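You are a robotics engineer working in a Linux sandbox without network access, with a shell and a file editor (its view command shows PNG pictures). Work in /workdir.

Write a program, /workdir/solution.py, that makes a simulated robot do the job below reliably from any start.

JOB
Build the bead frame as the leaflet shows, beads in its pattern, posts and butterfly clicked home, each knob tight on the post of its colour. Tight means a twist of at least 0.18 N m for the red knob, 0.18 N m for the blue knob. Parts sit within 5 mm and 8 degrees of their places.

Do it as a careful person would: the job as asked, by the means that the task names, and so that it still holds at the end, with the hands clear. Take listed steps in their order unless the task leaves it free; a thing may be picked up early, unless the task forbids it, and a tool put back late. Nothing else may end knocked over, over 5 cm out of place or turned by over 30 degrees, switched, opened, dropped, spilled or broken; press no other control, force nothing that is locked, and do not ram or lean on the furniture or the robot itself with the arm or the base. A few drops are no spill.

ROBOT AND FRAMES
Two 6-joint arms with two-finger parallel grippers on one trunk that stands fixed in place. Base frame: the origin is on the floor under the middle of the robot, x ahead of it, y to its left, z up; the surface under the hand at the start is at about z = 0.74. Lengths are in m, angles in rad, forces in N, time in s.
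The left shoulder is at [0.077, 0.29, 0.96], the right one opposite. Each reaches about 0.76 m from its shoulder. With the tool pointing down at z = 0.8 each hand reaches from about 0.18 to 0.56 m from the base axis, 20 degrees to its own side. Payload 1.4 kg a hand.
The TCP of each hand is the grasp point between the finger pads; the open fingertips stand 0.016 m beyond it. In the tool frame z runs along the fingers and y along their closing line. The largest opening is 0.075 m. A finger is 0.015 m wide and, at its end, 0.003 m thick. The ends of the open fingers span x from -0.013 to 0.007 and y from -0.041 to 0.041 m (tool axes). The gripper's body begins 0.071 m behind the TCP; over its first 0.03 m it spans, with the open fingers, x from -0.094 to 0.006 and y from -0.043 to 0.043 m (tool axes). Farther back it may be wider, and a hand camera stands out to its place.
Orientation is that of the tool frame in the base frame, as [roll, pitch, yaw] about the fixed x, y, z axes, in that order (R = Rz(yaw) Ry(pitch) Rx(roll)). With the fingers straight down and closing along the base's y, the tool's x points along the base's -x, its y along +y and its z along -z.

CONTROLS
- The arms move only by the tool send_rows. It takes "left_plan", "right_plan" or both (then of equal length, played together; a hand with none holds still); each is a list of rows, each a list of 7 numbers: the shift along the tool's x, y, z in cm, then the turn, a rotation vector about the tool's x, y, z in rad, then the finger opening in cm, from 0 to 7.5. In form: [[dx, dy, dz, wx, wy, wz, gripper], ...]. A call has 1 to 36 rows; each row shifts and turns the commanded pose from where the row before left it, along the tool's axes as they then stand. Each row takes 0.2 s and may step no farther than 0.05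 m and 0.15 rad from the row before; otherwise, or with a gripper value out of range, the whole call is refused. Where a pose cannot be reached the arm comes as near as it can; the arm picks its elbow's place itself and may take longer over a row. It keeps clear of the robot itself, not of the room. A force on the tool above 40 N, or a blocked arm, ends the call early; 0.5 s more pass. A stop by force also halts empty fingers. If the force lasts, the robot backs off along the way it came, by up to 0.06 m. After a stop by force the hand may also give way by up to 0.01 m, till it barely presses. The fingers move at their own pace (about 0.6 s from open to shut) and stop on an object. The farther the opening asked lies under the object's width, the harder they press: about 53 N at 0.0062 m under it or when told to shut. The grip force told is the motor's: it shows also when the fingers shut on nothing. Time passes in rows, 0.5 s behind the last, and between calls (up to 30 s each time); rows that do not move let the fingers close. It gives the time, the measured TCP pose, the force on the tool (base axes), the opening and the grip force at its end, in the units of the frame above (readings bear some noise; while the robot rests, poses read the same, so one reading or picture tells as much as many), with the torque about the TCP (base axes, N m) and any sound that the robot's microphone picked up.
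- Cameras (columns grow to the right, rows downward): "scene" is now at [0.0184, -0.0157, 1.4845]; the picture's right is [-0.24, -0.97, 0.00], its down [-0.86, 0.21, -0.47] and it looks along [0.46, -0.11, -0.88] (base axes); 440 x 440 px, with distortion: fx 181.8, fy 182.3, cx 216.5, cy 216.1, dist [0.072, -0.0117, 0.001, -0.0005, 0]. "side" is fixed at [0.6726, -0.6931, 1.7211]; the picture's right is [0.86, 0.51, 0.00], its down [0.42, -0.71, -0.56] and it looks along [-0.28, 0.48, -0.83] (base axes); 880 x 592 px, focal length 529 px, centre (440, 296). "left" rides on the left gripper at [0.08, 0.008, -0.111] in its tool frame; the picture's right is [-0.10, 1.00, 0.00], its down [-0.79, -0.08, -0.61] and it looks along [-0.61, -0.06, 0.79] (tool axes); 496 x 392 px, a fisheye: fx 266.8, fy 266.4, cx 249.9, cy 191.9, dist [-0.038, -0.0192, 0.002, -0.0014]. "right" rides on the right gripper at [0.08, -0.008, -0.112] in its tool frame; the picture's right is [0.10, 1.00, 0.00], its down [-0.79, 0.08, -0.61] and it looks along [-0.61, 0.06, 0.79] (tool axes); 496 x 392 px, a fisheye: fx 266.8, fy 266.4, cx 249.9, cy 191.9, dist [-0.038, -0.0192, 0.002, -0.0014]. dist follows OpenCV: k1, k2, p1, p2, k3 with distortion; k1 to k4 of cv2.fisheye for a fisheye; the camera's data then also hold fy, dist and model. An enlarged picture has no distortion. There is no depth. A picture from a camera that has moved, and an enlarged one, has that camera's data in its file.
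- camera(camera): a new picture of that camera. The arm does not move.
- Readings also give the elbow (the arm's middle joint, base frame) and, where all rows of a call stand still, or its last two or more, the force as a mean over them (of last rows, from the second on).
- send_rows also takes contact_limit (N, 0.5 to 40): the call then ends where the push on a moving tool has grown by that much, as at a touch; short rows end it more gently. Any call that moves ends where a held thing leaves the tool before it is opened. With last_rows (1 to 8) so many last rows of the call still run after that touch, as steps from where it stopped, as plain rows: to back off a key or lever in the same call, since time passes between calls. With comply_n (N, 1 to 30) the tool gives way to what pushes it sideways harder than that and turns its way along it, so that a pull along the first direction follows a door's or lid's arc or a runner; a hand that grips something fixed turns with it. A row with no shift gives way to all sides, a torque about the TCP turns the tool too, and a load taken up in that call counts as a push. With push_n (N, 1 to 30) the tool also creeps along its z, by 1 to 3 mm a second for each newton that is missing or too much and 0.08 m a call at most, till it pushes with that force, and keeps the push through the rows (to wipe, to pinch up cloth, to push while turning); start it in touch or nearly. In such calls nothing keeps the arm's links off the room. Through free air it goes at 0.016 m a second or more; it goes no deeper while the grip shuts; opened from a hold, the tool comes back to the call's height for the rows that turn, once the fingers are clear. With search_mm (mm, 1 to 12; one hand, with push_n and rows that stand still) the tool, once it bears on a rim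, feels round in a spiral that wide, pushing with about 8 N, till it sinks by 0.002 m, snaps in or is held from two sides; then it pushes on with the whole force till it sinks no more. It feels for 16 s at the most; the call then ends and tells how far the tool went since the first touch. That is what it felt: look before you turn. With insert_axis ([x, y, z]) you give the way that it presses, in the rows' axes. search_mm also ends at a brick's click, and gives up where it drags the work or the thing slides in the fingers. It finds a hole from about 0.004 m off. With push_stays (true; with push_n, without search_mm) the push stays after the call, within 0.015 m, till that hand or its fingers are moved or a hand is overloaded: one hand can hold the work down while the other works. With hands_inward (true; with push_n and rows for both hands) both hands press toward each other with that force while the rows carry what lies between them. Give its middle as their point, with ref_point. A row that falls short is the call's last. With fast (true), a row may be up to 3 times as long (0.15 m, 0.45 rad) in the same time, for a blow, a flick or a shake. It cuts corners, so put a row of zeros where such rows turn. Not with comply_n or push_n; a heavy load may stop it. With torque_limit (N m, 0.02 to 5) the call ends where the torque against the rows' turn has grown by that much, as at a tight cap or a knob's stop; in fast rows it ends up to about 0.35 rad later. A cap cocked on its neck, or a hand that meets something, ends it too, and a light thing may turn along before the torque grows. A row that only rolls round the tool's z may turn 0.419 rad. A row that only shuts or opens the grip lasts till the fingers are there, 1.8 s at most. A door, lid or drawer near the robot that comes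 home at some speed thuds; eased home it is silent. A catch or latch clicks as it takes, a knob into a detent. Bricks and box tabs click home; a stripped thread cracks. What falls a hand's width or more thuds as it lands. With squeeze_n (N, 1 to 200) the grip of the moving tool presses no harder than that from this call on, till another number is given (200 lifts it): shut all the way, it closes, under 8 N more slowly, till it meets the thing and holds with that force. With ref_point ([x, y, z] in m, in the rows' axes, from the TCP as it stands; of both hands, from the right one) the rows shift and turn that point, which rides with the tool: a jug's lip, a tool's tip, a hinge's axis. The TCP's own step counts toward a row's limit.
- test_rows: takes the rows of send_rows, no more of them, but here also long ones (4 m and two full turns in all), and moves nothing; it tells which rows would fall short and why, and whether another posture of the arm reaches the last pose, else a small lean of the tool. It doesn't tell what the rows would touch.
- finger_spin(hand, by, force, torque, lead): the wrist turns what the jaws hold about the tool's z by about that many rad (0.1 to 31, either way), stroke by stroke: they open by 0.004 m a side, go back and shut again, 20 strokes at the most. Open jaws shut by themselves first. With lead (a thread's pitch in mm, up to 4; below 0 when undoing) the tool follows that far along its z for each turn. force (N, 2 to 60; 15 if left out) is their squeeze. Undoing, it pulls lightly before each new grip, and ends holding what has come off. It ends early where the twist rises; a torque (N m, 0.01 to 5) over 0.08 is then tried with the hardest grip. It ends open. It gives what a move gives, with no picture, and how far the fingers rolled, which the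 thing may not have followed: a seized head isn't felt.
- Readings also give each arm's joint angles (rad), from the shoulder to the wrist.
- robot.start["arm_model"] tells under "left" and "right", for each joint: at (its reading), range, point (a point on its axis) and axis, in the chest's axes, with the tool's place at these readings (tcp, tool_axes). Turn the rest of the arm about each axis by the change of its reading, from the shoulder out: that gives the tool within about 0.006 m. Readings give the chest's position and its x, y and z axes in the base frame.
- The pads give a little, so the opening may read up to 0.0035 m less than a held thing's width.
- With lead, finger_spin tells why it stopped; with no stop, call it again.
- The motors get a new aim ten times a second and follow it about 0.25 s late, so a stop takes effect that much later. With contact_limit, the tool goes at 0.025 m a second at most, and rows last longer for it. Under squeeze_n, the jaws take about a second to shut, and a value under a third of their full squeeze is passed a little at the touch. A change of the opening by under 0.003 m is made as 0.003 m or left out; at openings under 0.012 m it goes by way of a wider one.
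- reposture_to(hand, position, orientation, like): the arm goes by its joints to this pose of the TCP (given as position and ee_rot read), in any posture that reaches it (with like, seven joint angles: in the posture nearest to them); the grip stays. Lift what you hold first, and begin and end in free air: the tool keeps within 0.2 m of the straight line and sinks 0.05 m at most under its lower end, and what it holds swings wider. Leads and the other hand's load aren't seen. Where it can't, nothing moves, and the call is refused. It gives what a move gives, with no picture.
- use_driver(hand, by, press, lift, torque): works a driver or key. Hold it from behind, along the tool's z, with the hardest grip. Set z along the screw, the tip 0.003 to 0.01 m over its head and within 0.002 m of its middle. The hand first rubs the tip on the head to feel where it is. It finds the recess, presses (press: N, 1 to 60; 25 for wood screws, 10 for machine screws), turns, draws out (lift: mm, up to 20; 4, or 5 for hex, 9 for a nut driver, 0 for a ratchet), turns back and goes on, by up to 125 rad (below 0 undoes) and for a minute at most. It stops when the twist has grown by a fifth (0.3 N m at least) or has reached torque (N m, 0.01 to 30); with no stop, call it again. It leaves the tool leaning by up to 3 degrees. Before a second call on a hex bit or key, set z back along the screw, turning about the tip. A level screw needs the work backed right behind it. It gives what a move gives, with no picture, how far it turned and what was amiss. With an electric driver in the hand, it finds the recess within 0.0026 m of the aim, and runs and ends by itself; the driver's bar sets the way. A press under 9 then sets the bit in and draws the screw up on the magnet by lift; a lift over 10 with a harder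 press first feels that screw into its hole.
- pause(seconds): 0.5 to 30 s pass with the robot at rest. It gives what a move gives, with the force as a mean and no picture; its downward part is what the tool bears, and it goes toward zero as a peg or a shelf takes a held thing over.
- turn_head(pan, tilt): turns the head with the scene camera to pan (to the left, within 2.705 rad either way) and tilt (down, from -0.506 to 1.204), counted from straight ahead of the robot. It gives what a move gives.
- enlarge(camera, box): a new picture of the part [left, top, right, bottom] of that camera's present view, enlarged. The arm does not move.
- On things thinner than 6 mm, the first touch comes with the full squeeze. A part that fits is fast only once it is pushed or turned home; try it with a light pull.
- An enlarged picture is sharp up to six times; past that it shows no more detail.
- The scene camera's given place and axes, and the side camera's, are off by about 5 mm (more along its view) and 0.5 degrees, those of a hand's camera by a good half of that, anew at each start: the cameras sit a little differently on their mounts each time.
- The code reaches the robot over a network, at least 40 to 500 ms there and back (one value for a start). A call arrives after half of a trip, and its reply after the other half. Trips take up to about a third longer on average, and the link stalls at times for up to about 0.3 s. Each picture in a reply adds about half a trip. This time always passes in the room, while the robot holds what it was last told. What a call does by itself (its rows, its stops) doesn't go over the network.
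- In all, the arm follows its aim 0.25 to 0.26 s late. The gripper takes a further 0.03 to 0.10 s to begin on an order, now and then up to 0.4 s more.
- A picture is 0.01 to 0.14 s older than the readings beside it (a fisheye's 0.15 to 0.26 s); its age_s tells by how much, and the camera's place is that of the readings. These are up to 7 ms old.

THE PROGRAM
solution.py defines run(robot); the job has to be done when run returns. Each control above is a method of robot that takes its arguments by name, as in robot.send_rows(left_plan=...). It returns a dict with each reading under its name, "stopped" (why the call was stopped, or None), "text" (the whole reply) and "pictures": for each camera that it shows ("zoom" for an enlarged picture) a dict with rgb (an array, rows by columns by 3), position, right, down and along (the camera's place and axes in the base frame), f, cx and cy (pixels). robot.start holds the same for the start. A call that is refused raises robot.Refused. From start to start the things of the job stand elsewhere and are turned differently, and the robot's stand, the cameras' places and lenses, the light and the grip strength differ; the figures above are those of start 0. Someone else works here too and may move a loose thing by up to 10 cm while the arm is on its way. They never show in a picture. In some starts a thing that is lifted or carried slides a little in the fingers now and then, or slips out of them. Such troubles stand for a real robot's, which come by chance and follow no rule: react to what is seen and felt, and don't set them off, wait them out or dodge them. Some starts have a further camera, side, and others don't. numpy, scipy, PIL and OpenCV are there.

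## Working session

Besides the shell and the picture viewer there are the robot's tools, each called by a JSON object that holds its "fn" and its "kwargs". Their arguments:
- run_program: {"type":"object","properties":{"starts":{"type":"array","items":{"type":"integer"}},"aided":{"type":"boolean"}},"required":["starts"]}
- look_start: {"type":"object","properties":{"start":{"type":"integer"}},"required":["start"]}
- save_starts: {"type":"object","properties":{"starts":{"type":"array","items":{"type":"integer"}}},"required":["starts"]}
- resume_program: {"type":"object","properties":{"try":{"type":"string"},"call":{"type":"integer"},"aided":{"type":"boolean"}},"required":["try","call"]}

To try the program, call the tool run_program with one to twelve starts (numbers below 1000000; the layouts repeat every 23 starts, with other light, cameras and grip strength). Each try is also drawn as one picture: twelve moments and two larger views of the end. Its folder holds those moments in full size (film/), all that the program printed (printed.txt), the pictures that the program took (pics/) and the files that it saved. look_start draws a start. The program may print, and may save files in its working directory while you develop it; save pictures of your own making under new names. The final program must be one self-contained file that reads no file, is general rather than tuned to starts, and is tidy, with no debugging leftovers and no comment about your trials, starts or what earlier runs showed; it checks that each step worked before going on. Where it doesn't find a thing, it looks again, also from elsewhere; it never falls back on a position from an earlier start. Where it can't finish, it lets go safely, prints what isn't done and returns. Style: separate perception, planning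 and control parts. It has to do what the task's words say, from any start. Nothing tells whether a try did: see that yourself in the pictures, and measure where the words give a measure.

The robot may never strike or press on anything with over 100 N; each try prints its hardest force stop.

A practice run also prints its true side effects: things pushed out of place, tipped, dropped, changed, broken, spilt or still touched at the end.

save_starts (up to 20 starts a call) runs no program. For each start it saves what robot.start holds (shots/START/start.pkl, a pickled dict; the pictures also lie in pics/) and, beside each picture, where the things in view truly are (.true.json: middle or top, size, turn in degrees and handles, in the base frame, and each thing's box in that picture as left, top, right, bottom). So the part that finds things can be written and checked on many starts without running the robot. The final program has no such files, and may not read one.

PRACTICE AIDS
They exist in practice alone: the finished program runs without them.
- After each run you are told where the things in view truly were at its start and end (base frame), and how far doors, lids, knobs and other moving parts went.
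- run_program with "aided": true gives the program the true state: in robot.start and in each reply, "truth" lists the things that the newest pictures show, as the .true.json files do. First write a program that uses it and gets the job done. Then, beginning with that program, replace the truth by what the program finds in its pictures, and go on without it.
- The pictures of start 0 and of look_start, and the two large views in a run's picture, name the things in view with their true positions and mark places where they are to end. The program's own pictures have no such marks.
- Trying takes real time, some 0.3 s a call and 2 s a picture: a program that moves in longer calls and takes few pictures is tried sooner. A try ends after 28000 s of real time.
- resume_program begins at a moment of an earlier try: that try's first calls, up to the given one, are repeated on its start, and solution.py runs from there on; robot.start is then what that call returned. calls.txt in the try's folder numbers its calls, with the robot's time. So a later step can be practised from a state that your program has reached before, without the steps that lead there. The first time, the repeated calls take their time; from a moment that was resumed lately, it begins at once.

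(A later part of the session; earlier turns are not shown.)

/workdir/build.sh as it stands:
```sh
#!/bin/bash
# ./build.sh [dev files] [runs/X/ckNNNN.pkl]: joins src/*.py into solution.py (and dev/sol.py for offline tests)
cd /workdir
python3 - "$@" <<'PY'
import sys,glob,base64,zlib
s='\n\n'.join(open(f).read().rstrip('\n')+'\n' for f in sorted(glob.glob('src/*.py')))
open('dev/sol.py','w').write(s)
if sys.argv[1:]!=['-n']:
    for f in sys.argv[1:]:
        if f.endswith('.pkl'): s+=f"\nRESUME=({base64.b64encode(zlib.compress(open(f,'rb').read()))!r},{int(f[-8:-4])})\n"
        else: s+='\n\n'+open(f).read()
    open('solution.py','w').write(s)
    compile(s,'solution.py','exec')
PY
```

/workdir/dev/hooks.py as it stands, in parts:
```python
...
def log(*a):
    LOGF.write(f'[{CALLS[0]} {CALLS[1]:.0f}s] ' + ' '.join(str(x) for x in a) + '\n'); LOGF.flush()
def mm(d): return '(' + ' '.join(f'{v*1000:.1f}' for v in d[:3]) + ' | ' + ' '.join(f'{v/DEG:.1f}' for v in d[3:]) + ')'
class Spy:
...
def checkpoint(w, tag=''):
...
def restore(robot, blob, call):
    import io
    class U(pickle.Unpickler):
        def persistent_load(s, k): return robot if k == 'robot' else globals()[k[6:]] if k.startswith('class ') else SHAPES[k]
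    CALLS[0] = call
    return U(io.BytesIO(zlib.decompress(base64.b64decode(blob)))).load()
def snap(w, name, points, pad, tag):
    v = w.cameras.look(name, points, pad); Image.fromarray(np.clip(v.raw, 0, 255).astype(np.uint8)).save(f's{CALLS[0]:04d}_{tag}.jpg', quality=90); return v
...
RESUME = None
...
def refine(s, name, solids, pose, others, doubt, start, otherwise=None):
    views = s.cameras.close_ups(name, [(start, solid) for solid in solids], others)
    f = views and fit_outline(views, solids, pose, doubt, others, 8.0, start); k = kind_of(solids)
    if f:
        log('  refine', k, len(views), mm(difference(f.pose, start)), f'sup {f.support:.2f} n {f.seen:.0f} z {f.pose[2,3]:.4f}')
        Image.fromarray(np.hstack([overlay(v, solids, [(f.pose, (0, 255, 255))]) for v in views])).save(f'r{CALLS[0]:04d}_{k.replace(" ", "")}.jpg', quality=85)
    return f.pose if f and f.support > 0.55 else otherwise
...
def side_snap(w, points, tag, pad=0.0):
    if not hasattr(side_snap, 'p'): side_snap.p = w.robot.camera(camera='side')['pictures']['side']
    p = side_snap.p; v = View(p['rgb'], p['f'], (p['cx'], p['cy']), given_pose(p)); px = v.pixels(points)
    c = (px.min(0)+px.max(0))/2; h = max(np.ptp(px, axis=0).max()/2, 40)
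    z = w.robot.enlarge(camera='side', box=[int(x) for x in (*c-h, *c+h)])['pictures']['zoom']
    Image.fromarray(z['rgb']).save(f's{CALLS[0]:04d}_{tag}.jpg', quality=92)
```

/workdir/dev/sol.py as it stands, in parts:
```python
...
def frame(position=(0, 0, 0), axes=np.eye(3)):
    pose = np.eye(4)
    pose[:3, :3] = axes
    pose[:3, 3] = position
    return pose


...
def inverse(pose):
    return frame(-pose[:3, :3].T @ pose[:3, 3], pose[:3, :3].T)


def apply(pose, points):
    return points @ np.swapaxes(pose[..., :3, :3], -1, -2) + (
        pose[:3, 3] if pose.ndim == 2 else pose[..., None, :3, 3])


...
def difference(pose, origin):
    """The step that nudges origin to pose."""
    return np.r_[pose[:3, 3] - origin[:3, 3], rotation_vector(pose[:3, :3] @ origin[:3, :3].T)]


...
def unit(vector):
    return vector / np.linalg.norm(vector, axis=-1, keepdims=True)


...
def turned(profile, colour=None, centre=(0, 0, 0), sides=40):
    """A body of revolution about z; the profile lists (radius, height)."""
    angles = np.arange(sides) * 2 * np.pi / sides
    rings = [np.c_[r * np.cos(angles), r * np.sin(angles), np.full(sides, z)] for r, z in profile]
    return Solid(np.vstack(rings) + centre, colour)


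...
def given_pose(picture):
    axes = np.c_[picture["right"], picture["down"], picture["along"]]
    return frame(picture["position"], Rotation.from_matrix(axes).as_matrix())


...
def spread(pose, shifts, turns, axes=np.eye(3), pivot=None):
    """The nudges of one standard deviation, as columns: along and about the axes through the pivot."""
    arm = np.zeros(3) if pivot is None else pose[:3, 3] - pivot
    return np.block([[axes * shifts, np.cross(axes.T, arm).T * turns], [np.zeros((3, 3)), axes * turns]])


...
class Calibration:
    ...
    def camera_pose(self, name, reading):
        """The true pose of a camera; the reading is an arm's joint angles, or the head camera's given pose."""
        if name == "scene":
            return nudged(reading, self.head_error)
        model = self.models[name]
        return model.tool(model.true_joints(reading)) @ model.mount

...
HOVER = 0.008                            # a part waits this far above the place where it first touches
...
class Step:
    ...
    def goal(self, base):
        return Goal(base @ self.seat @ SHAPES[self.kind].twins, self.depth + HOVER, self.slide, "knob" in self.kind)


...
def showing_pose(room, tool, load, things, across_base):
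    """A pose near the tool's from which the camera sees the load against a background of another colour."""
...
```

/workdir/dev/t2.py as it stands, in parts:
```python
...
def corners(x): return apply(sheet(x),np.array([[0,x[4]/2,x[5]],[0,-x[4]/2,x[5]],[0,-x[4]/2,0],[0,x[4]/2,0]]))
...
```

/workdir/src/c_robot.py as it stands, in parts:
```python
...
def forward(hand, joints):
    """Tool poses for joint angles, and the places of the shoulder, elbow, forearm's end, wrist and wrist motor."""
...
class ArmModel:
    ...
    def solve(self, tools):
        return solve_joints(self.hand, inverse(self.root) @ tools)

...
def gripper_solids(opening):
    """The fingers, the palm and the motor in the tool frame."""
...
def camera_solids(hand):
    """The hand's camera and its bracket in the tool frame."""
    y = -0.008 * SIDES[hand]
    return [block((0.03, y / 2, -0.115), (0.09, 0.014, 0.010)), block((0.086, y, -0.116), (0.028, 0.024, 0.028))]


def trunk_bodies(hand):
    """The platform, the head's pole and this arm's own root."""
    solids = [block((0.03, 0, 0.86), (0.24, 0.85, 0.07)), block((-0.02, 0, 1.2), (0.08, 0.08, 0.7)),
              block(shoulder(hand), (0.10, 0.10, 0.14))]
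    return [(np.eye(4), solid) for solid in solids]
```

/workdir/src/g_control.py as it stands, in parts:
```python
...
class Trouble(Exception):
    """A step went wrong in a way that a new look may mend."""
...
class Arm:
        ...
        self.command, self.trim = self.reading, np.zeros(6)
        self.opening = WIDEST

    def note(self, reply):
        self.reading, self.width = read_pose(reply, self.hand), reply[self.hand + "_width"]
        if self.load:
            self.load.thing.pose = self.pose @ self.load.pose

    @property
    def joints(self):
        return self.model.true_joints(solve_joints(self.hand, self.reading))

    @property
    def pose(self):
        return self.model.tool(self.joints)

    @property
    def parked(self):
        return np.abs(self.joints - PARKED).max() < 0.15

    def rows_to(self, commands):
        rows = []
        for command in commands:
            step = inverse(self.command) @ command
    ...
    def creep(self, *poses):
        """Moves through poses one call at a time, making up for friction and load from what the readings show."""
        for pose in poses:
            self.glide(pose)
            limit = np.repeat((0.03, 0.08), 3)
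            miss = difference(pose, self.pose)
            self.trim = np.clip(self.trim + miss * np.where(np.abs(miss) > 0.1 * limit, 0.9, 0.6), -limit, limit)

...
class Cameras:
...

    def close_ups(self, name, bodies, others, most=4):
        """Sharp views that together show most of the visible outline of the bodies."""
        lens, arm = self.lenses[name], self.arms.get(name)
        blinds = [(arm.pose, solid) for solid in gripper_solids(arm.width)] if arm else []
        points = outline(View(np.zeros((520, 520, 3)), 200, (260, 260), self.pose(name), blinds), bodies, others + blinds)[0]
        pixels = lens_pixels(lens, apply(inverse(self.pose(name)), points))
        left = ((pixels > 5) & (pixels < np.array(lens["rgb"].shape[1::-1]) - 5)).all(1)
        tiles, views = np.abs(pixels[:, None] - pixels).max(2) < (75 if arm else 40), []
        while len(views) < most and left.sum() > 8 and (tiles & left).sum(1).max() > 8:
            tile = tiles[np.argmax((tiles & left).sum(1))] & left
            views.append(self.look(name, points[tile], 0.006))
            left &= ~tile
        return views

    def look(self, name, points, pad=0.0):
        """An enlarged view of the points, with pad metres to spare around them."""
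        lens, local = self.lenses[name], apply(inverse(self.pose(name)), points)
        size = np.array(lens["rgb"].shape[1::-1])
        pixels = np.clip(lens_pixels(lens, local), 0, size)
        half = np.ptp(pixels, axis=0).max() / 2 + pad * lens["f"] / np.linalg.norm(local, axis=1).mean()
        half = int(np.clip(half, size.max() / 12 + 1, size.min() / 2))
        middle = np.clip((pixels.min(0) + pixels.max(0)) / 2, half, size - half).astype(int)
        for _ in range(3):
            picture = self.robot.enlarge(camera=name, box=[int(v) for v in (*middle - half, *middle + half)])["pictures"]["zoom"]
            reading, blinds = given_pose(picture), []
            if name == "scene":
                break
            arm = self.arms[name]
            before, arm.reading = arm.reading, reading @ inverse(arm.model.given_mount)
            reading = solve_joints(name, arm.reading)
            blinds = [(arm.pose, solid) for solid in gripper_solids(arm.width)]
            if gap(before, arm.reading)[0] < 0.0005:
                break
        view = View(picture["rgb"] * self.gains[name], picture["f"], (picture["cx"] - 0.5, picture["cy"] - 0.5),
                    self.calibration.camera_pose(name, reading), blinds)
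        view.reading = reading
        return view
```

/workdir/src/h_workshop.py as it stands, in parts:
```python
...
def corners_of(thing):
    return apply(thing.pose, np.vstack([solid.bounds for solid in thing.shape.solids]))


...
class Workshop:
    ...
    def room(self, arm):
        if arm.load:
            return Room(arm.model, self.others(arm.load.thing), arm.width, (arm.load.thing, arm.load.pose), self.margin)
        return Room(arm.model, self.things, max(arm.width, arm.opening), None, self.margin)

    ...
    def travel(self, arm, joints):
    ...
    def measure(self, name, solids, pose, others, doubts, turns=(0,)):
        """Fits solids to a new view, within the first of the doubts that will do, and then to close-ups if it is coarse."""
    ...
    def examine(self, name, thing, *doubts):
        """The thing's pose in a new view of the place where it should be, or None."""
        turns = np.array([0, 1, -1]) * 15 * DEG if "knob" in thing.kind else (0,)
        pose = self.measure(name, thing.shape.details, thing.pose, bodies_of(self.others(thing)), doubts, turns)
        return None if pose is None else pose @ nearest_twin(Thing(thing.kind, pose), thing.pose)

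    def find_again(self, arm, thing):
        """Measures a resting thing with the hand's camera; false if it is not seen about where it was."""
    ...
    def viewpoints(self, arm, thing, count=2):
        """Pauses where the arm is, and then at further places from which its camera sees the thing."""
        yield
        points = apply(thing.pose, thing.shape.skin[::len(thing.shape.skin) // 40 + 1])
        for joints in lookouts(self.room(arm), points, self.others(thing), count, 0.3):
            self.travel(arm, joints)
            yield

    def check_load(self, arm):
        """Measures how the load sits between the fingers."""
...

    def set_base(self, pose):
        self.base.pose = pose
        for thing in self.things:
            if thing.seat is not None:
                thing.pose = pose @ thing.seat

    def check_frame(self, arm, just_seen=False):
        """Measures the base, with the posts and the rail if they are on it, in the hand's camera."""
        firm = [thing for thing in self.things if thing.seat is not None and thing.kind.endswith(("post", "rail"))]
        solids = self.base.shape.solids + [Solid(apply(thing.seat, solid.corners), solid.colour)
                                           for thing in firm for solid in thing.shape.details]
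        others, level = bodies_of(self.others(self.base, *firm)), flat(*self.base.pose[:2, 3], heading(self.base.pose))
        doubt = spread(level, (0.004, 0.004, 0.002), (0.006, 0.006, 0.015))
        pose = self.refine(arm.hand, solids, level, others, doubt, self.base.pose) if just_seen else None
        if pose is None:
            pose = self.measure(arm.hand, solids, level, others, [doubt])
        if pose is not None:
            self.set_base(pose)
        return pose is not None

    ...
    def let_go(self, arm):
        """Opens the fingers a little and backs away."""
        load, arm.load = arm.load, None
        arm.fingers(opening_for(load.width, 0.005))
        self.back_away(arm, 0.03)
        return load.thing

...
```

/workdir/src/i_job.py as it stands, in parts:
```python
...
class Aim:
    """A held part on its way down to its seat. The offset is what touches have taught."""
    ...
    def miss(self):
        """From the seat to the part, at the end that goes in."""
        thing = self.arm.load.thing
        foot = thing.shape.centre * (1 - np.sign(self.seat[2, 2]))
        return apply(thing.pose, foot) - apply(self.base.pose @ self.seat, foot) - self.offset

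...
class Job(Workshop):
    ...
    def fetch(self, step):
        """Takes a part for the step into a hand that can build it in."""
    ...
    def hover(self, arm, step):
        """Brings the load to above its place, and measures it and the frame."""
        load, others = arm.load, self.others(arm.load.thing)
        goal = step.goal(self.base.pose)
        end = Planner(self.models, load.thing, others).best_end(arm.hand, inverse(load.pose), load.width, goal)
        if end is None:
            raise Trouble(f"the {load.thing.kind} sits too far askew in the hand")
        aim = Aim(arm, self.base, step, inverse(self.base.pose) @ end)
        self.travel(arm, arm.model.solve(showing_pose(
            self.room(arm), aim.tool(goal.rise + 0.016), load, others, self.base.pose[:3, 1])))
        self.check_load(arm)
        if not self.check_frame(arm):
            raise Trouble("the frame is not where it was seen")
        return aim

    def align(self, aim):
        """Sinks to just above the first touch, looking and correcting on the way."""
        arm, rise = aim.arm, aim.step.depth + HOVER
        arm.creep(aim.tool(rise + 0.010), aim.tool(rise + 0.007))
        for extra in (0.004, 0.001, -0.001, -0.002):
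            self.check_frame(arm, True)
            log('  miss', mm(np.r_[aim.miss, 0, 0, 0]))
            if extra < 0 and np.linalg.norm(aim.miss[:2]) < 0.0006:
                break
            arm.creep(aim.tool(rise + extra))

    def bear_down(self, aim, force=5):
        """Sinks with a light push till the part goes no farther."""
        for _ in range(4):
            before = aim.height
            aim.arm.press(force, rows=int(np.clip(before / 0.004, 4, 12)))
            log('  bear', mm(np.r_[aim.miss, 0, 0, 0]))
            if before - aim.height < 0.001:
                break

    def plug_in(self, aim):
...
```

View /tmp/m1.png

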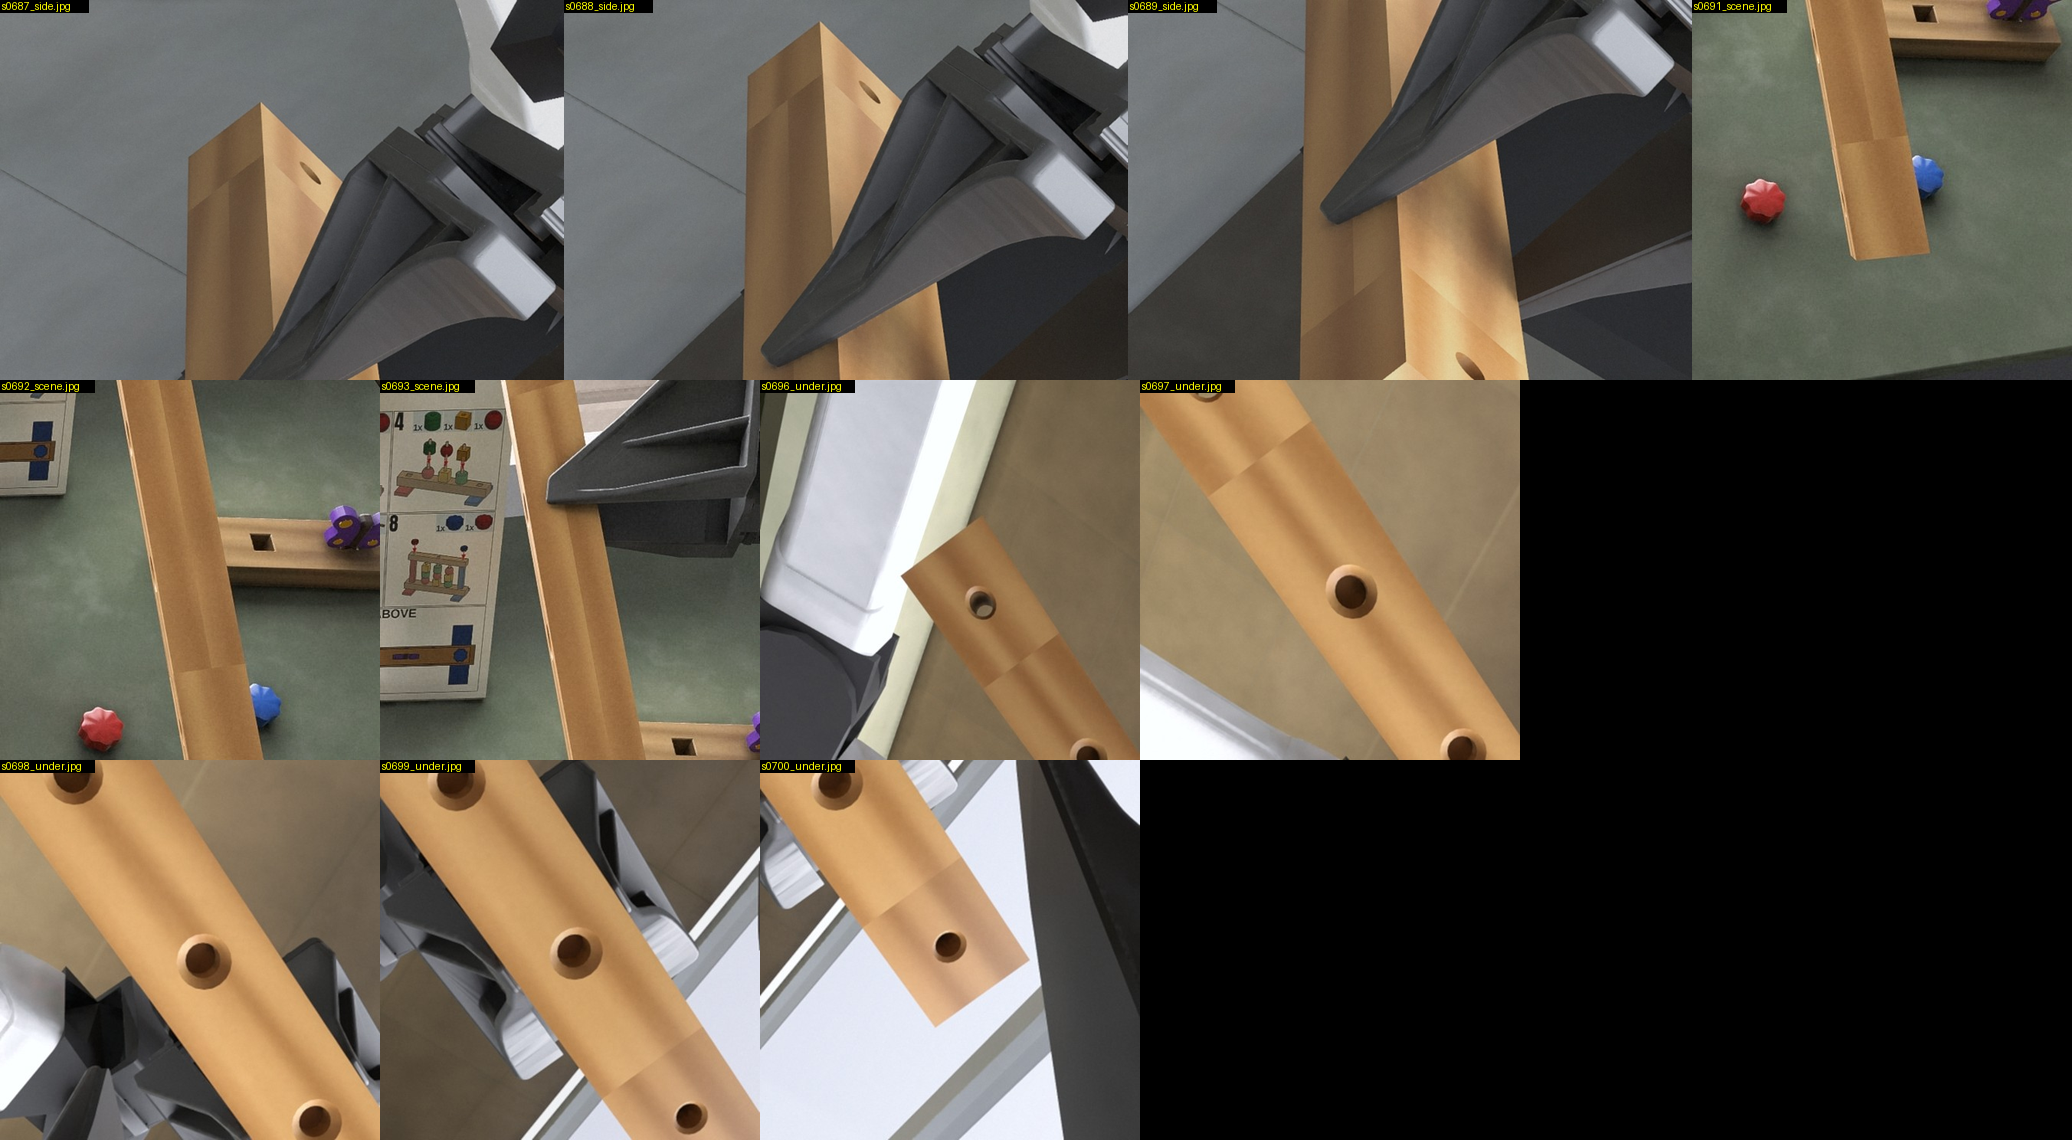

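```bash
cd /workdir
sed -n '/^class Job/,/^# ---------------- dev/p' runs/019_start0/solution.py; ls runs/019_start3; tail -12 runs/019_start3/log.txt | cut -c1-250; tail -14 runs/019_start3/trace.txt | cut -c1-250
```

```text
class Job(Workshop):
    def __init__(self, robot):
        super().__init__(robot)
        self.steps = []

    def prepare(self):
        self.first_look()
        self.steps = building_steps(self.pattern)
        self.calibrate(6)
        self.margin = 0.02
        self.things = find_kit(self.view_from_above(), self.things[:1], self.table)
        self.base = self.loose("base")[0]

    def shift_thing(self, plan):
        self.put_down(self.take(plan), plan.end)

    def set_up_base(self):
        site, in_way = building_sites(self.models, self.base, self.things, self.table)[0]
        for thing in in_way:
            goal = next(step for step in self.steps if step.kind == thing.kind).goal(site)
            self.shift_thing(stopover(self.models, thing, self.others(thing), self.table, goal, [Thing("base", site)]))
        self.shift_thing(Planner(self.models, self.base, self.others(self.base)).transfer(Goal([site], 0.02)))
        self.calibrate(3)

    def fetch(self, step):
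        """Takes a part for the step into a hand that can build it in."""
        goal = step.goal(self.base.pose)
        for _ in range(3):
            loose = sorted(self.loose(step.kind), key=lambda thing: reaches(self.models, thing.centre).min())
            plans = [plan for thing in loose if (plan := Planner(self.models, thing, self.others(thing)).transfer(goal))]
            if plans:
                return self.take(min(plans, key=lambda plan: plan.cost))
            plans = (stopover(self.models, thing, self.others(thing), self.table, goal) for thing in loose)
            plan = next(filter(None, plans), None)
            if plan is None:
                break
            self.shift_thing(plan)
        raise Trouble(f"no {step.kind} can be brought to its place")

    def hover(self, arm, step):
        """Brings the load to just above its place; returns its seat on the base."""
        load, others = arm.load, self.others(arm.load.thing)
        goal = step.goal(self.base.pose)
        end = Planner(self.models, load.thing, others).best_end(arm.hand, inverse(load.pose), load.width, goal)
        if end is None:
            raise Trouble(f"the {load.thing.kind} sits too far askew in the hand")
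        seat = inverse(self.base.pose) @ end

        def above(extra=0.0):
            return raised(self.base.pose @ seat, goal.rise + extra) @ inverse(load.pose)

        self.travel(arm, arm.model.solve(showing_pose(
            self.room(arm), above(0.016), load, others, self.base.pose[:3, 1])))
        self.check_load(arm)
        if not self.check_frame(arm):
            raise Trouble("the frame is not where it was seen")
        arm.glide(above(0.010))
        self.align(arm, step, seat)
        return seat

    def align(self, arm, step, seat):
        def above():
            return raised(self.base.pose @ seat, step.depth + HOVER) @ inverse(arm.load.pose)

        for _ in range(3):
            arm.glide(above())
            arm.settle(above())
            if not self.check_frame(arm, 0.4) or gap(above(), arm.pose)[0] < 0.0012:
                break

    def height(self, arm, seat):
        """How far the load is above its seat."""
        return arm.load.thing.centre[2] - apply(self.base.pose @ seat, arm.load.thing.shape.centre)[2]

    def lower(self, arm, distance, limit=8):
        """Moves straight down till something is in the way."""
        arm.glide(raised(arm.pose, -distance), step=0.005, contact_limit=limit)

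    def learn_from_touch(self, arm, error):
        """The load's foot is higher by error than was thought: moves it so far along the camera's line of sight."""
        thing = arm.load.thing
        foot = apply(thing.pose, thing.shape.centre) - Z * thing.shape.centre[2]
        sight = (arm.pose @ arm.model.mount)[:3, 3] - foot
        arm.load.pose = inverse(arm.pose) @ frame(sight * error / max(sight[2], 0.4 * np.linalg.norm(sight))) @ thing.pose
        thing.pose = arm.pose @ arm.load.pose

    def insert(self, arm, step, seat):
        load = arm.load
        goal = step.goal(self.base.pose)
        above = Planner(self.models, load.thing, self.others(load.thing)).descent(arm.hand, inverse(load.pose), load.width, self.base.pose @ seat, goal)[1]
        if step.slide:
            self.lower(arm, self.height(arm, seat) - above)
            log('height', self.height(arm, seat), 'above', above)
            if self.height(arm, seat) > max(step.depth - 0.02, above + 0.004):
                arm.press(8, 6)
                log('height', self.height(arm, seat))
            return
        for attempt in range(3):
            self.lower(arm, self.height(arm, seat) + 0.002)
            log('height', self.height(arm, seat))
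            arm.press(8)
            log('height', self.height(arm, seat))
            if self.height(arm, seat) < step.depth / 2:
                break
            error = step.depth - self.height(arm, seat) - 0.001
            if attempt > 0 or abs(error) < 0.002:
                arm.press(10, 5)
                log('height', self.height(arm, seat))
                if self.height(arm, seat) < step.depth / 2:
                    break
            self.learn_from_touch(arm, error)
            arm.glide(raised(arm.pose, HOVER + 0.003))
            self.align(arm, step, seat)
        else:
            raise Trouble(f"the {step.kind} does not go in")
        if step.kind != "rod":
            for force in (16, 24, 30):
                arm.press(force)
                log('height', self.height(arm, seat))
        arm.press(1)
        log('height', self.height(arm, seat))

    def build(self, step):
        arm = self.fetch(step)
        checkpoint(self, 'fetched ' + step.kind)
        seat = self.hover(arm, step)
        self.seat = seat
        checkpoint(self, 'hover ' + step.kind)
        self.insert(arm, step, seat)
        thing = arm.load.thing
        thing.seat = seat
        self.set_base(self.base.pose)
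        self.let_go(arm)
        ok = any(self.check_frame(arm) and self.find_again(arm, thing) for _ in self.viewpoints(arm, thing))
        log('RESULT', ok, step.kind, mm(difference(inverse(self.base.pose) @ thing.pose, seat)))
        self.set_base(self.base.pose)
        step.thing = thing
        checkpoint(self, 'built ' + step.kind)


# ---------------- dev hooks (not part of the final program) ----------------
calls.txt
ck0058.pkl
f0062_rail.jpg
f0071_rail.jpg
f0078_rail.jpg
f0082_cube.jpg
f0093_cube.jpg
f0099_cube.jpg
f0104_drum.jpg
f0113_drum.jpg
f0120_drum.jpg
f0125_ball.jpg
f0132_ball.jpg
f0139_ball.jpg
f0143_redknob.jpg
f0151_redknob.jpg
f0157_redknob.jpg
f0160_base.jpg
film
film.png
log.txt
pics
printed.txt
solution.py
    log(n, *[getattr(x, 'kind', getattr(x, 'hand', '')) for x in a]); return f(s, *a, **k)
                                                                             ~^^^^^^^^^^^^
  File "solution.py", line 1834, in put_down
    self.travel(arm, arm.model.solve(raised(pose, 0.028) @ inverse(arm.load.pose)))
    ~~~~~~~~~~~^^^^^^^^^^^^^^^^^^^^^^^^^^^^^^^^^^^^^^^^^^^^^^^^^^^^^^^^^^^^^^^^^^^^
  File "solution.py", line 1674, in travel
    arm.follow(route)
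    ~~~~~~~~~~^^^^^^^
  File "solution.py", line 1538, in follow
    raise Trouble(f"the {self.hand} arm was held up on its way ({reply['stopped']})")
<run_path>.Trouble: the right arm was held up on its way (None)
tail: cannot open 'runs/019_start3/trace.txt' for reading: No such file or directory
```

```bash
cd /workdir && grep -v "^  *File\|^    " runs/019_start3/log.txt | tail -22 | cut -c1-400; tail -8 runs/019_start3/calls.txt | cut -c1-400
```

```text
[110 172s] put_down right 
[113 178s]   fit drum (0.3 1.5 -0.5 | -0.8 -0.2 0.0) sup 0.85 n 124.0
[116 182s] let_go right
[120 184s]   fit drum (-0.7 -1.2 0.7 | -0.5 0.1 0.3) sup 0.87 n 146.0
[120 184s] take left
[125 199s]   fit ball (-0.1 -0.4 0.7 | 0.0 0.0 -0.5) sup 1.00 n 136.0
[130 205s] put_down left 
[132 208s]   fit ball (0.1 -1.7 -0.3 | 0.1 -0.2 0.0) sup 0.75 n 109.0
[135 211s] let_go left
[139 214s]   fit ball (0.4 -0.7 1.3 | -0.0 -0.0 0.9) sup 1.00 n 138.0
[139 214s] take right
[143 224s]   fit red knob (0.5 0.1 1.2 | -0.0 0.0 -1.5) sup 1.00 n 79.0
[149 230s] put_down right 
[151 235s]   fit red knob (-0.4 -0.6 -0.2 | 0.5 -0.3 -0.6) sup 1.00 n 53.0
[154 238s] let_go right
[157 240s]   fit red knob (0.7 0.8 2.4 | 0.1 -0.0 -1.0) sup 1.00 n 82.0
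[157 240s] take right
[160 250s]   fit base (3.2 2.5 -2.2 | 0.4 0.3 0.3) sup 0.99 n 209.0
[170 261s] put_down right 
[171 263s] Traceback (most recent call last):
<run_path>.Trouble: the right arm was held up on its way (None)

164 253.9 s send_rows
165 255.4 s send_rows
166 256.2 s send_rows
167 257.0 s send_rows
168 257.9 s send_rows
169 259.4 s send_rows
170 260.6 s send_rows
171 262.8 s send_rows
```

View /workdir/runs/019_start3/film.png

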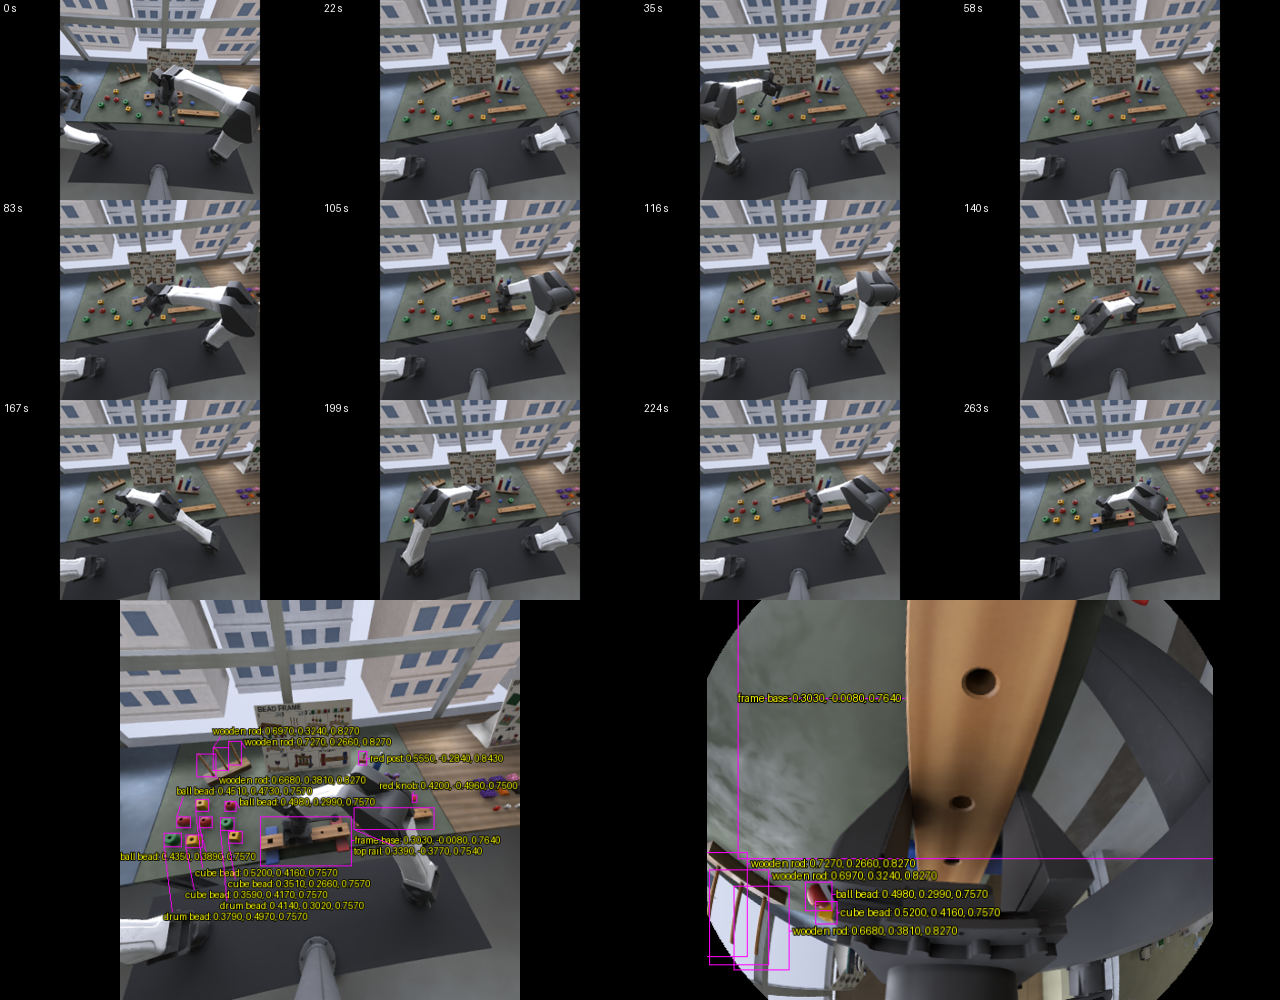

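```bash
cd /workdir && tail -14 runs/024_start0/trace.txt | cut -c1-200; cat runs/025_start0/trace.txt | cut -c1-200; ls runs/02[0-3]_start0/trace.txt; grep -n "base" runs/019_start0/log.txt | head -8 | cut -c1-200; grep -n "base\|put_down" runs/019_start2/log.txt | head -20 | cut -c1-200
```

```text
[664] right at [ 0.2821 -0.1313  0.8991] read-cmd (-0.1 0.3 -0.6 | 0.1 -0.1 0.2) trim (0.0 0.0 0.0 | 0.0 0.0 0.0) F [0.3, 0.2, 12.4] M [-0.11, 0.25, 0.03] w 0.0253 ASTRAY 
[665] right at [ 0.2834 -0.1315  0.8974] read-cmd (1.3 -0.2 -1.7 | -0.1 -0.4 -0.0) trim (0.0 0.0 0.0 | 0.0 0.0 0.0) F [-1.7, -1.1, 17.5] M [0.05, 0.21, -0.03] w 0.0253 ASTRAY 
[666] right at [ 0.2836 -0.1317  0.8986] read-cmd (0.2 -0.2 1.2 | -0.1 0.0 -0.2) trim (0.0 0.0 0.0 | 0.0 0.0 0.0) F [-1.9, -2.2, 2.9] M [0.37, -0.22, 0.08] w 0.0253 ASTRAY 
[667] right at [ 0.2831 -0.1319  0.8977] read-cmd (-0.5 -0.2 -0.9 | 0.2 0.1 -0.1) trim (0.0 0.0 0.0 | 0.0 0.0 0.0) F [3.3, 3.7, 0.8] M [-0.02, -0.01, -0.03] w 0.0363  
[668] right at [ 0.2569 -0.1311  0.9639] read-cmd (0.1 1.1 -1.4 | 0.4 0.4 0.0) trim (0.0 0.0 0.0 | 0.0 0.0 0.0) F [1.6, -0.2, -2.3] M [0.03, -0.02, 0.1] w 0.0363  
[673] right at [ 0.2574 -0.1313  0.9645] read-cmd (0.6 0.9 -0.8 | 0.6 0.3 -0.1) trim (0.0 0.0 0.0 | 0.0 0.0 0.0) F [1.1, 1.7, -1.1] M [0.03, -0.02, 0.0] w 0.0584  
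[674] right at [ 0.2565 -0.4771  0.799 ] read-cmd (-0.9 -1.2 1.7 | -0.1 -0.1 -0.3) trim (0.0 0.0 0.0 | 0.0 0.0 0.0) F [0.1, -0.3, 2.8] M [0.04, 0.07, -0.03] w 0.0584  
[679] right at [ 0.2556 -0.4769  0.8   ] read-cmd (-1.0 -0.9 -0.0 | -0.1 0.0 -0.2) trim (0.0 0.0 0.0 | 0.0 0.0 0.0) F [-0.1, 0.0, -2.9] M [-0.01, 0.04, 0.0] w 0.0584  
[680] right at [ 0.257  -0.4804  0.7844] read-cmd (-0.7 -0.2 2.0 | -0.2 0.1 -0.5) trim (0.6 0.5 0.0 | 0.1 -0.0 0.1) F [0.8, 0.7, 2.5] M [0.0, 0.09, -0.06] w 0.0584  
[681] right at [ 0.2575 -0.4829  0.7746] read-cmd (-0.5 -0.1 2.1 | -0.3 0.2 -0.4) trim (0.7 0.3 -1.1 | 0.2 -0.1 0.3) F [0.0, 1.7, 2.5] M [0.03, 0.04, -0.03] w 0.0584  
[682] right at [ 0.2578 -0.4853  0.7652] read-cmd (-0.3 0.0 2.1 | -0.5 -0.1 -0.3) trim (0.6 0.1 -1.7 | 0.2 -0.1 0.4) F [0.3, 1.4, 2.3] M [0.03, 0.07, -0.07] w 0.0584  
[683] right at [ 0.2573 -0.4856  0.7646] read-cmd (-0.8 -0.3 1.5 | -0.2 -0.1 -0.1) trim (0.5 -0.0 -1.9 | 0.4 -0.0 0.3) F [-0.7, 1.7, 0.5] M [-0.05, 0.05, 0.0] w 0.0398  
[684] right at [ 0.258  -0.4869  0.7872] read-cmd (-0.2 -1.5 -0.1 | -0.4 -0.3 -0.2) trim (0.5 -0.0 -1.9 | 0.4 -0.0 0.3) F [2.3, 1.1, -5.0] M [-0.15, -0.13, 0.0] w 0.0398  
[685] right at [0.3195 0.0588 1.0071] read-cmd (-1.1 2.1 4.4 | 0.6 0.2 -0.1) trim (0.0 0.0 0.0 | 0.0 0.0 0.0) F [-3.2, -3.0, -4.4] M [0.15, -0.06, -0.11] w 0.0398  
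[685] right at [ 0.2686 -0.5364  1.195 ] read-cmd (6.4 -1.8 -6.8 | 1.5 -1.9 0.7) trim (0.0 0.0 0.0 | 0.0 0.0 0.0) F [-0.3, -0.4, -3.4] M [0.0, -0.21, 0.04] w 0.0398  
[690] right at [ 0.3558 -0.2227  1.2038] read-cmd (0.7 -2.3 -9.8 | -3.5 1.3 -1.2) trim (0.0 0.0 0.0 | 0.0 0.0 0.0) F [2.8, -4.1, 0.0] M [-0.07, -0.09, 0.0] w 0.0398  
[694] left at [ 0.3355 -0.0089  1.0983] read-cmd (3.9 0.2 -0.7 | 0.1 0.2 0.7) trim (0.0 0.0 0.0 | 0.0 0.0 0.0) F [1.4, -0.6, 1.4] M [0.01, 0.07, 0.06] w 0.0517  
[701] left at [0.0533 0.5126 1.0199] read-cmd (3.1 2.1 -2.5 | -0.2 -0.6 -0.2) trim (0.0 0.0 0.0 | 0.0 0.0 0.0) F [0.2, -0.8, -3.4] M [0.09, -0.05, 0.01] w 0.0517  
runs/020_start0/trace.txt
runs/021_start0/trace.txt
runs/022_start0/trace.txt
runs/023_start0/trace.txt
15:[108 187s]   fit base (0.9 -0.1 -1.1 | 0.2 0.1 0.0) sup 0.95 n 216.0
17:[119 201s]   fit base (-0.1 -1.9 -2.7 | -0.3 -0.1 -0.0) sup 0.88 n 78.0
19:[126 208s]   fit base (1.8 1.0 2.4 | 0.6 0.1 -0.2) sup 0.95 n 211.0
20:[145 256s] CHECKPOINT base
26:[163 286s]   fit base (-1.0 -1.7 0.6 | -0.2 0.5 -0.2) sup 0.98 n 246.0
27:[169 292s]   fit base (1.0 0.9 -0.5 | -0.0 0.0 0.3) sup 0.98 n 263.0
28:[173 294s]   fit base (-0.4 -0.0 0.5 | -0.1 -0.0 -0.0) sup 0.97 n 264.0
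37:[180 304s]   fit base (0.1 0.6 0.0 | 0.0 -0.1 0.0) sup 0.99 n 274.0
3:[64 114s]   fit base (0.0 0.0 0.0 | 0.0 0.0 0.0) sup 0.00 n 210.0
4:[64 114s]   fit base (11.6 -35.2 7.1 | 0.1 -0.3 -2.3) sup 0.04 n 192.0
7:    w.set_up_base(); checkpoint(w,'base')
9:  File "solution.py", line 1870, in set_up_base
10:    self.shift_thing(Planner(self.models, self.base, self.others(self.base)).transfer(Goal([site], 0.02)))
13:    self.put_down(self.take(plan), plan.end)
20:<run_path>.Trouble: the base is not where it was seen
```

```bash
cd /workdir && grep "above" runs/019_start0/log.txt | cut -c1-100; python3 - <<'EOF'
import re
def sub(f,a,b,n=1):
    s=open(f).read(); assert s.count(a)>=1,(f,a); open(f,'w').write(s.replace(a,b,n))
sub('src/c_robot.py','''def trunk_bodies(hand):''','''def arm_bodies(model, joints, opening):
    """The links and the gripper of an arm in this posture."""
    points = apply(model.root, np.array(forward(model.hand, joints)[1]))
    bodies = [(model.tool(joints), solid) for solid in gripper_solids(opening) + camera_solids(model.hand)]
    for a, b in zip(points, points[1:]):
        axis, length = unit(b - a), np.linalg.norm(b - a)
        side = unit(np.cross(axis, (1, 2, 3)))
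        bodies.append((frame(a, np.c_[side, np.cross(axis, side), axis]), turned([(0.05, -0.04), (0.05, length + 0.04)], sides=8)))
    return bodies


def trunk_bodies(hand):''')
sub('src/g_control.py','''    def close_ups(self, name, bodies, others, most=4):
        """Sharp views that together show most of the visible outline of the bodies."""
        lens, arm = self.lenses[name], self.arms.get(name)
        blinds = [(arm.pose, solid) for solid in gripper_solids(arm.width)] if arm else []
''','''    def blinds(self, name):
        """The robot's own bodies that may hide things from this camera."""
        if name in self.arms:
            return [(self.arms[name].pose, solid) for solid in gripper_solids(self.arms[name].width)]
        return [body for arm in self.arms.values() if not arm.parked for body in arm_bodies(arm.model, arm.joints, arm.width)]

    def close_ups(self, name, bodies, others, most=4):
        """Sharp views that together show most of the visible outline of the bodies."""
        lens, arm, blinds = self.lenses[name], self.arms.get(name), self.blinds(name)
''')
sub('src/g_control.py','''            reading, blinds = given_pose(picture), []
''','''            reading = given_pose(picture)
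''')
sub('src/g_control.py','''            blinds = [(arm.pose, solid) for solid in gripper_solids(arm.width)]
            if gap''','''            if gap''')
sub('src/g_control.py','''self.calibration.camera_pose(name, reading), blinds)''','''self.calibration.camera_pose(name, reading), self.blinds(name))''')
sub('src/h_workshop.py','''    def check_frame(self, arm, just_seen=False):
        """Measures the base, with the posts and the rail if they are on it, in the hand's camera."""''','''    def check_frame(self, name, just_seen=False):
        """Measures the base, with the posts and the rail if they are on it."""''')
sub('src/h_workshop.py','''self.refine(arm.hand, solids, level, others, doubt, self.base.pose) if just_seen''','''self.refine(name, solids, level, others, doubt, self.base.pose) if just_seen''')
sub('src/h_workshop.py','''pose = self.measure(arm.hand, solids, level, others, [doubt])''','''pose = self.measure(name, solids, level, others, [doubt])''')
sub('src/h_workshop.py','''    def set_base(self, pose):''','''    def watch_load(self, arm):
        """Measures with the head's camera where a long load is, at the height that the arm gives it."""
        load = arm.load
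        pose = self.examine("scene", load.thing, spread(load.thing.pose, (0.003, 0.003, 0.0005), (0.003, 0.003, 0.02)))
        if pose is not None:
            load.thing.pose, load.pose = pose, inverse(arm.pose) @ pose
        return pose is not None

    def set_base(self, pose):''')
s=open('src/i_job.py').read()
a=s.index('        aim = Aim(arm, self.base, step'); b=s.index('    def bear_down')
s=s[:a]+'''        aim = Aim(arm, self.base, step, inverse(self.base.pose) @ end)
        tool = aim.tool(goal.rise + 0.016)
        if step.kind != "rail":
            tool = showing_pose(self.room(arm), tool, load, others, self.base.pose[:3, 1])
        self.travel(arm, arm.model.solve(tool))
        self.check_load(arm)
        if not self.sight(aim):
            raise Trouble("the frame is not where it was seen")
        return aim

    def sight(self, aim, just_seen=False):
        """Measures the frame under the load. The rail hides it from the hand's camera, so the head's looks at both."""
        if aim.step.kind == "rail":
            return self.check_frame("scene", just_seen) and self.watch_load(aim.arm)
        return self.check_frame(aim.arm.hand, just_seen)

    def align(self, aim):
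        """Sinks to just above the first touch, looking and correcting on the way."""
        arm, rise = aim.arm, aim.step.depth + HOVER
        arm.creep(aim.tool(rise + 0.010), aim.tool(rise + 0.007))
        for extra in (0.004, 0.001, -0.001, -0.002):
            self.sight(aim, True)
            log('  miss', mm(np.r_[aim.miss, difference(arm.pose, aim.tool(0))[3:]]))
            if extra < 0 and aim.wide < 0.0007:
                break
            arm.creep(aim.tool(rise + extra))

'''+s[b:]
s=s.replace('''    @property
    def height(self):''','''    @property
    def wide(self):
        """The level miss, at the worse end of a long part."""
        turn_miss = difference(self.arm.pose, self.tool(0))[5]
        return np.linalg.norm(self.miss[:2]) + abs(turn_miss) * self.arm.load.thing.shape.corners[:, 0].max()

    @property
    def height(self):''')
open('src/i_job.py','w').write(s)
EOF
cat > dev/exp3.py <<'EOF'
def done(w, aim):
    arm = aim.arm; thing = arm.load.thing; thing.seat = aim.seat; w.set_base(w.base.pose); w.let_go(arm)
    ok = any(w.check_frame(arm.hand) and w.find_again(arm, thing) for _ in w.viewpoints(arm, thing))
    log('RESULT', ok, thing.kind, mm(difference(inverse(w.base.pose) @ thing.pose, aim.seat))); w.set_base(w.base.pose)
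    checkpoint(w, 'built ' + thing.kind)
def run(robot):
    try:
        w = restore(Spy(robot), *RESUME)
        step = w.steps[14]; arm = w.arms['right']
        aim = w.hover(arm, step); w.align(aim)
        side_snap(w, corners_of(arm.load.thing), 'side')
        w.bear_down(aim)
        side_snap(w, corners_of(arm.load.thing), 'side')
        if aim.height > 0.004: return
        done(w, aim)
        step = w.steps[15]
        arm = w.fetch(step); checkpoint(w, 'fetched knob')
        w.aim = aim = w.hover(arm, step); w.align(aim); checkpoint(w, 'hover knob')
        snap(w, arm.hand, corners_of(arm.load.thing), 0.02, 'knob')
        side_snap(w, corners_of(arm.load.thing), 'side')
        w.bear_down(aim); checkpoint(w, 'knob down')
        snap(w, arm.hand, corners_of(arm.load.thing), 0.02, 'knob')
        side_snap(w, corners_of(arm.load.thing), 'side')
    except Exception:
        log(traceback.format_exc()); print(traceback.format_exc()[-600:])
EOF
./build.sh dev/hooks.py dev/exp3.py runs/024_start0/ck0684.pkl
```

```text
[278 417s] height 0.05774303482959686 above 0.05710526315789474
[310 458s] height 0.058604110650772756 above 0.05710526315789474
[344 502s] height 0.06731858732676999 above 0.06526315789473686
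[374 540s] height 0.10129134360870018 above 0.025714285714285703
[423 610s] height 0.037847564871695494 above 0.03428571428571428
[456 646s] height 0.027125309652427654 above 0.025714285714285703
[500 696s] height 0.001303528985832192 above 0.0
[531 735s] height 0.001103260798165584 above 0.0
[569 786s] height 0.002864997661957802 above 0.0
```

{"fn": "resume_program", "kwargs": {"try": "024_start0", "call": 684}}

```text
start 0: the program ran to its end; ended at 1027 s after 92 calls; force stops 0; side effects: bf knob red is still touched; picture: runs/026_start0/film.png
truly, at the start (base frame, m): frame base middle [0.468, -0.183, 0.762], turned -91.0 degrees; wooden rod middle [0.537, 0.181, 0.827], turned 177.0 degrees; wooden rod middle [0.534, 0.116, 0.827], turned 177.0 degrees; wooden rod middle [0.531, 0.051, 0.827], turned 177.0 degrees; ball bead middle [0.288, -0.102, 0.757], turned -140.0 degrees; ball bead middle [0.399, 0.05, 0.757], turned -10.0 degrees; ball bead middle [0.624, 0.166, 0.757], turned -168.0 degrees; cube bead middle [0.289, 0.246, 0.757], turned -87.0 degrees; cube bead middle [0.319, 0.364, 0.757], turned 53.0 degrees; cube bead middle [0.502, 0.268, 0.757], turned -24.0 degrees; drum bead middle [0.478, 0.343, 0.757], turned -124.0 degrees; drum bead middle [0.228, 0.032, 0.757], turned 132.0 degrees; drum bead middle [0.369, 0.294, 0.757], turned 169.0 degrees; top rail middle [0.247, -0.426, 0.754], turned -82.0 degrees; red post middle [0.524, -0.452, 0.843], turned -101.0 degrees; red knob middle [0.352, -0.306, 0.75], turned 63.0 degrees
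truly, at the end (base frame, m): frame base middle [0.283, 0.004, 0.762], turned -90.0 degrees; wooden rod middle [0.282, 0.068, 0.842], turned 55.0 degrees; wooden rod middle [0.283, 0.004, 0.842], turned -155.0 degrees; wooden rod middle [0.283, -0.061, 0.842], turned 48.0 degrees; ball bead middle [0.282, 0.003, 0.836], turned 174.0 degrees; ball bead middle [0.283, -0.062, 0.871], turned 125.0 degrees; ball bead middle [0.282, 0.068, 0.801], turned 121.0 degrees; cube bead middle [0.282, 0.069, 0.871], turned -90.0 degrees; cube bead middle [0.282, -0.061, 0.836], turned 0.0 degrees; cube bead middle [0.282, 0.004, 0.801], turned 180.0 degrees; drum bead middle [0.282, 0.005, 0.871], turned 57.0 degrees; drum bead middle [0.283, -0.061, 0.801], turned -48.0 degrees; drum bead middle [0.282, 0.067, 0.836], turned 170.0 degrees; top rail middle [0.283, 0.003, 0.926], turned 90.0 degrees; red post middle [0.283, 0.139, 0.858], turned 0.0 degrees; red knob middle [0.282, 0.139, 0.958], turned 22.0 degrees
```

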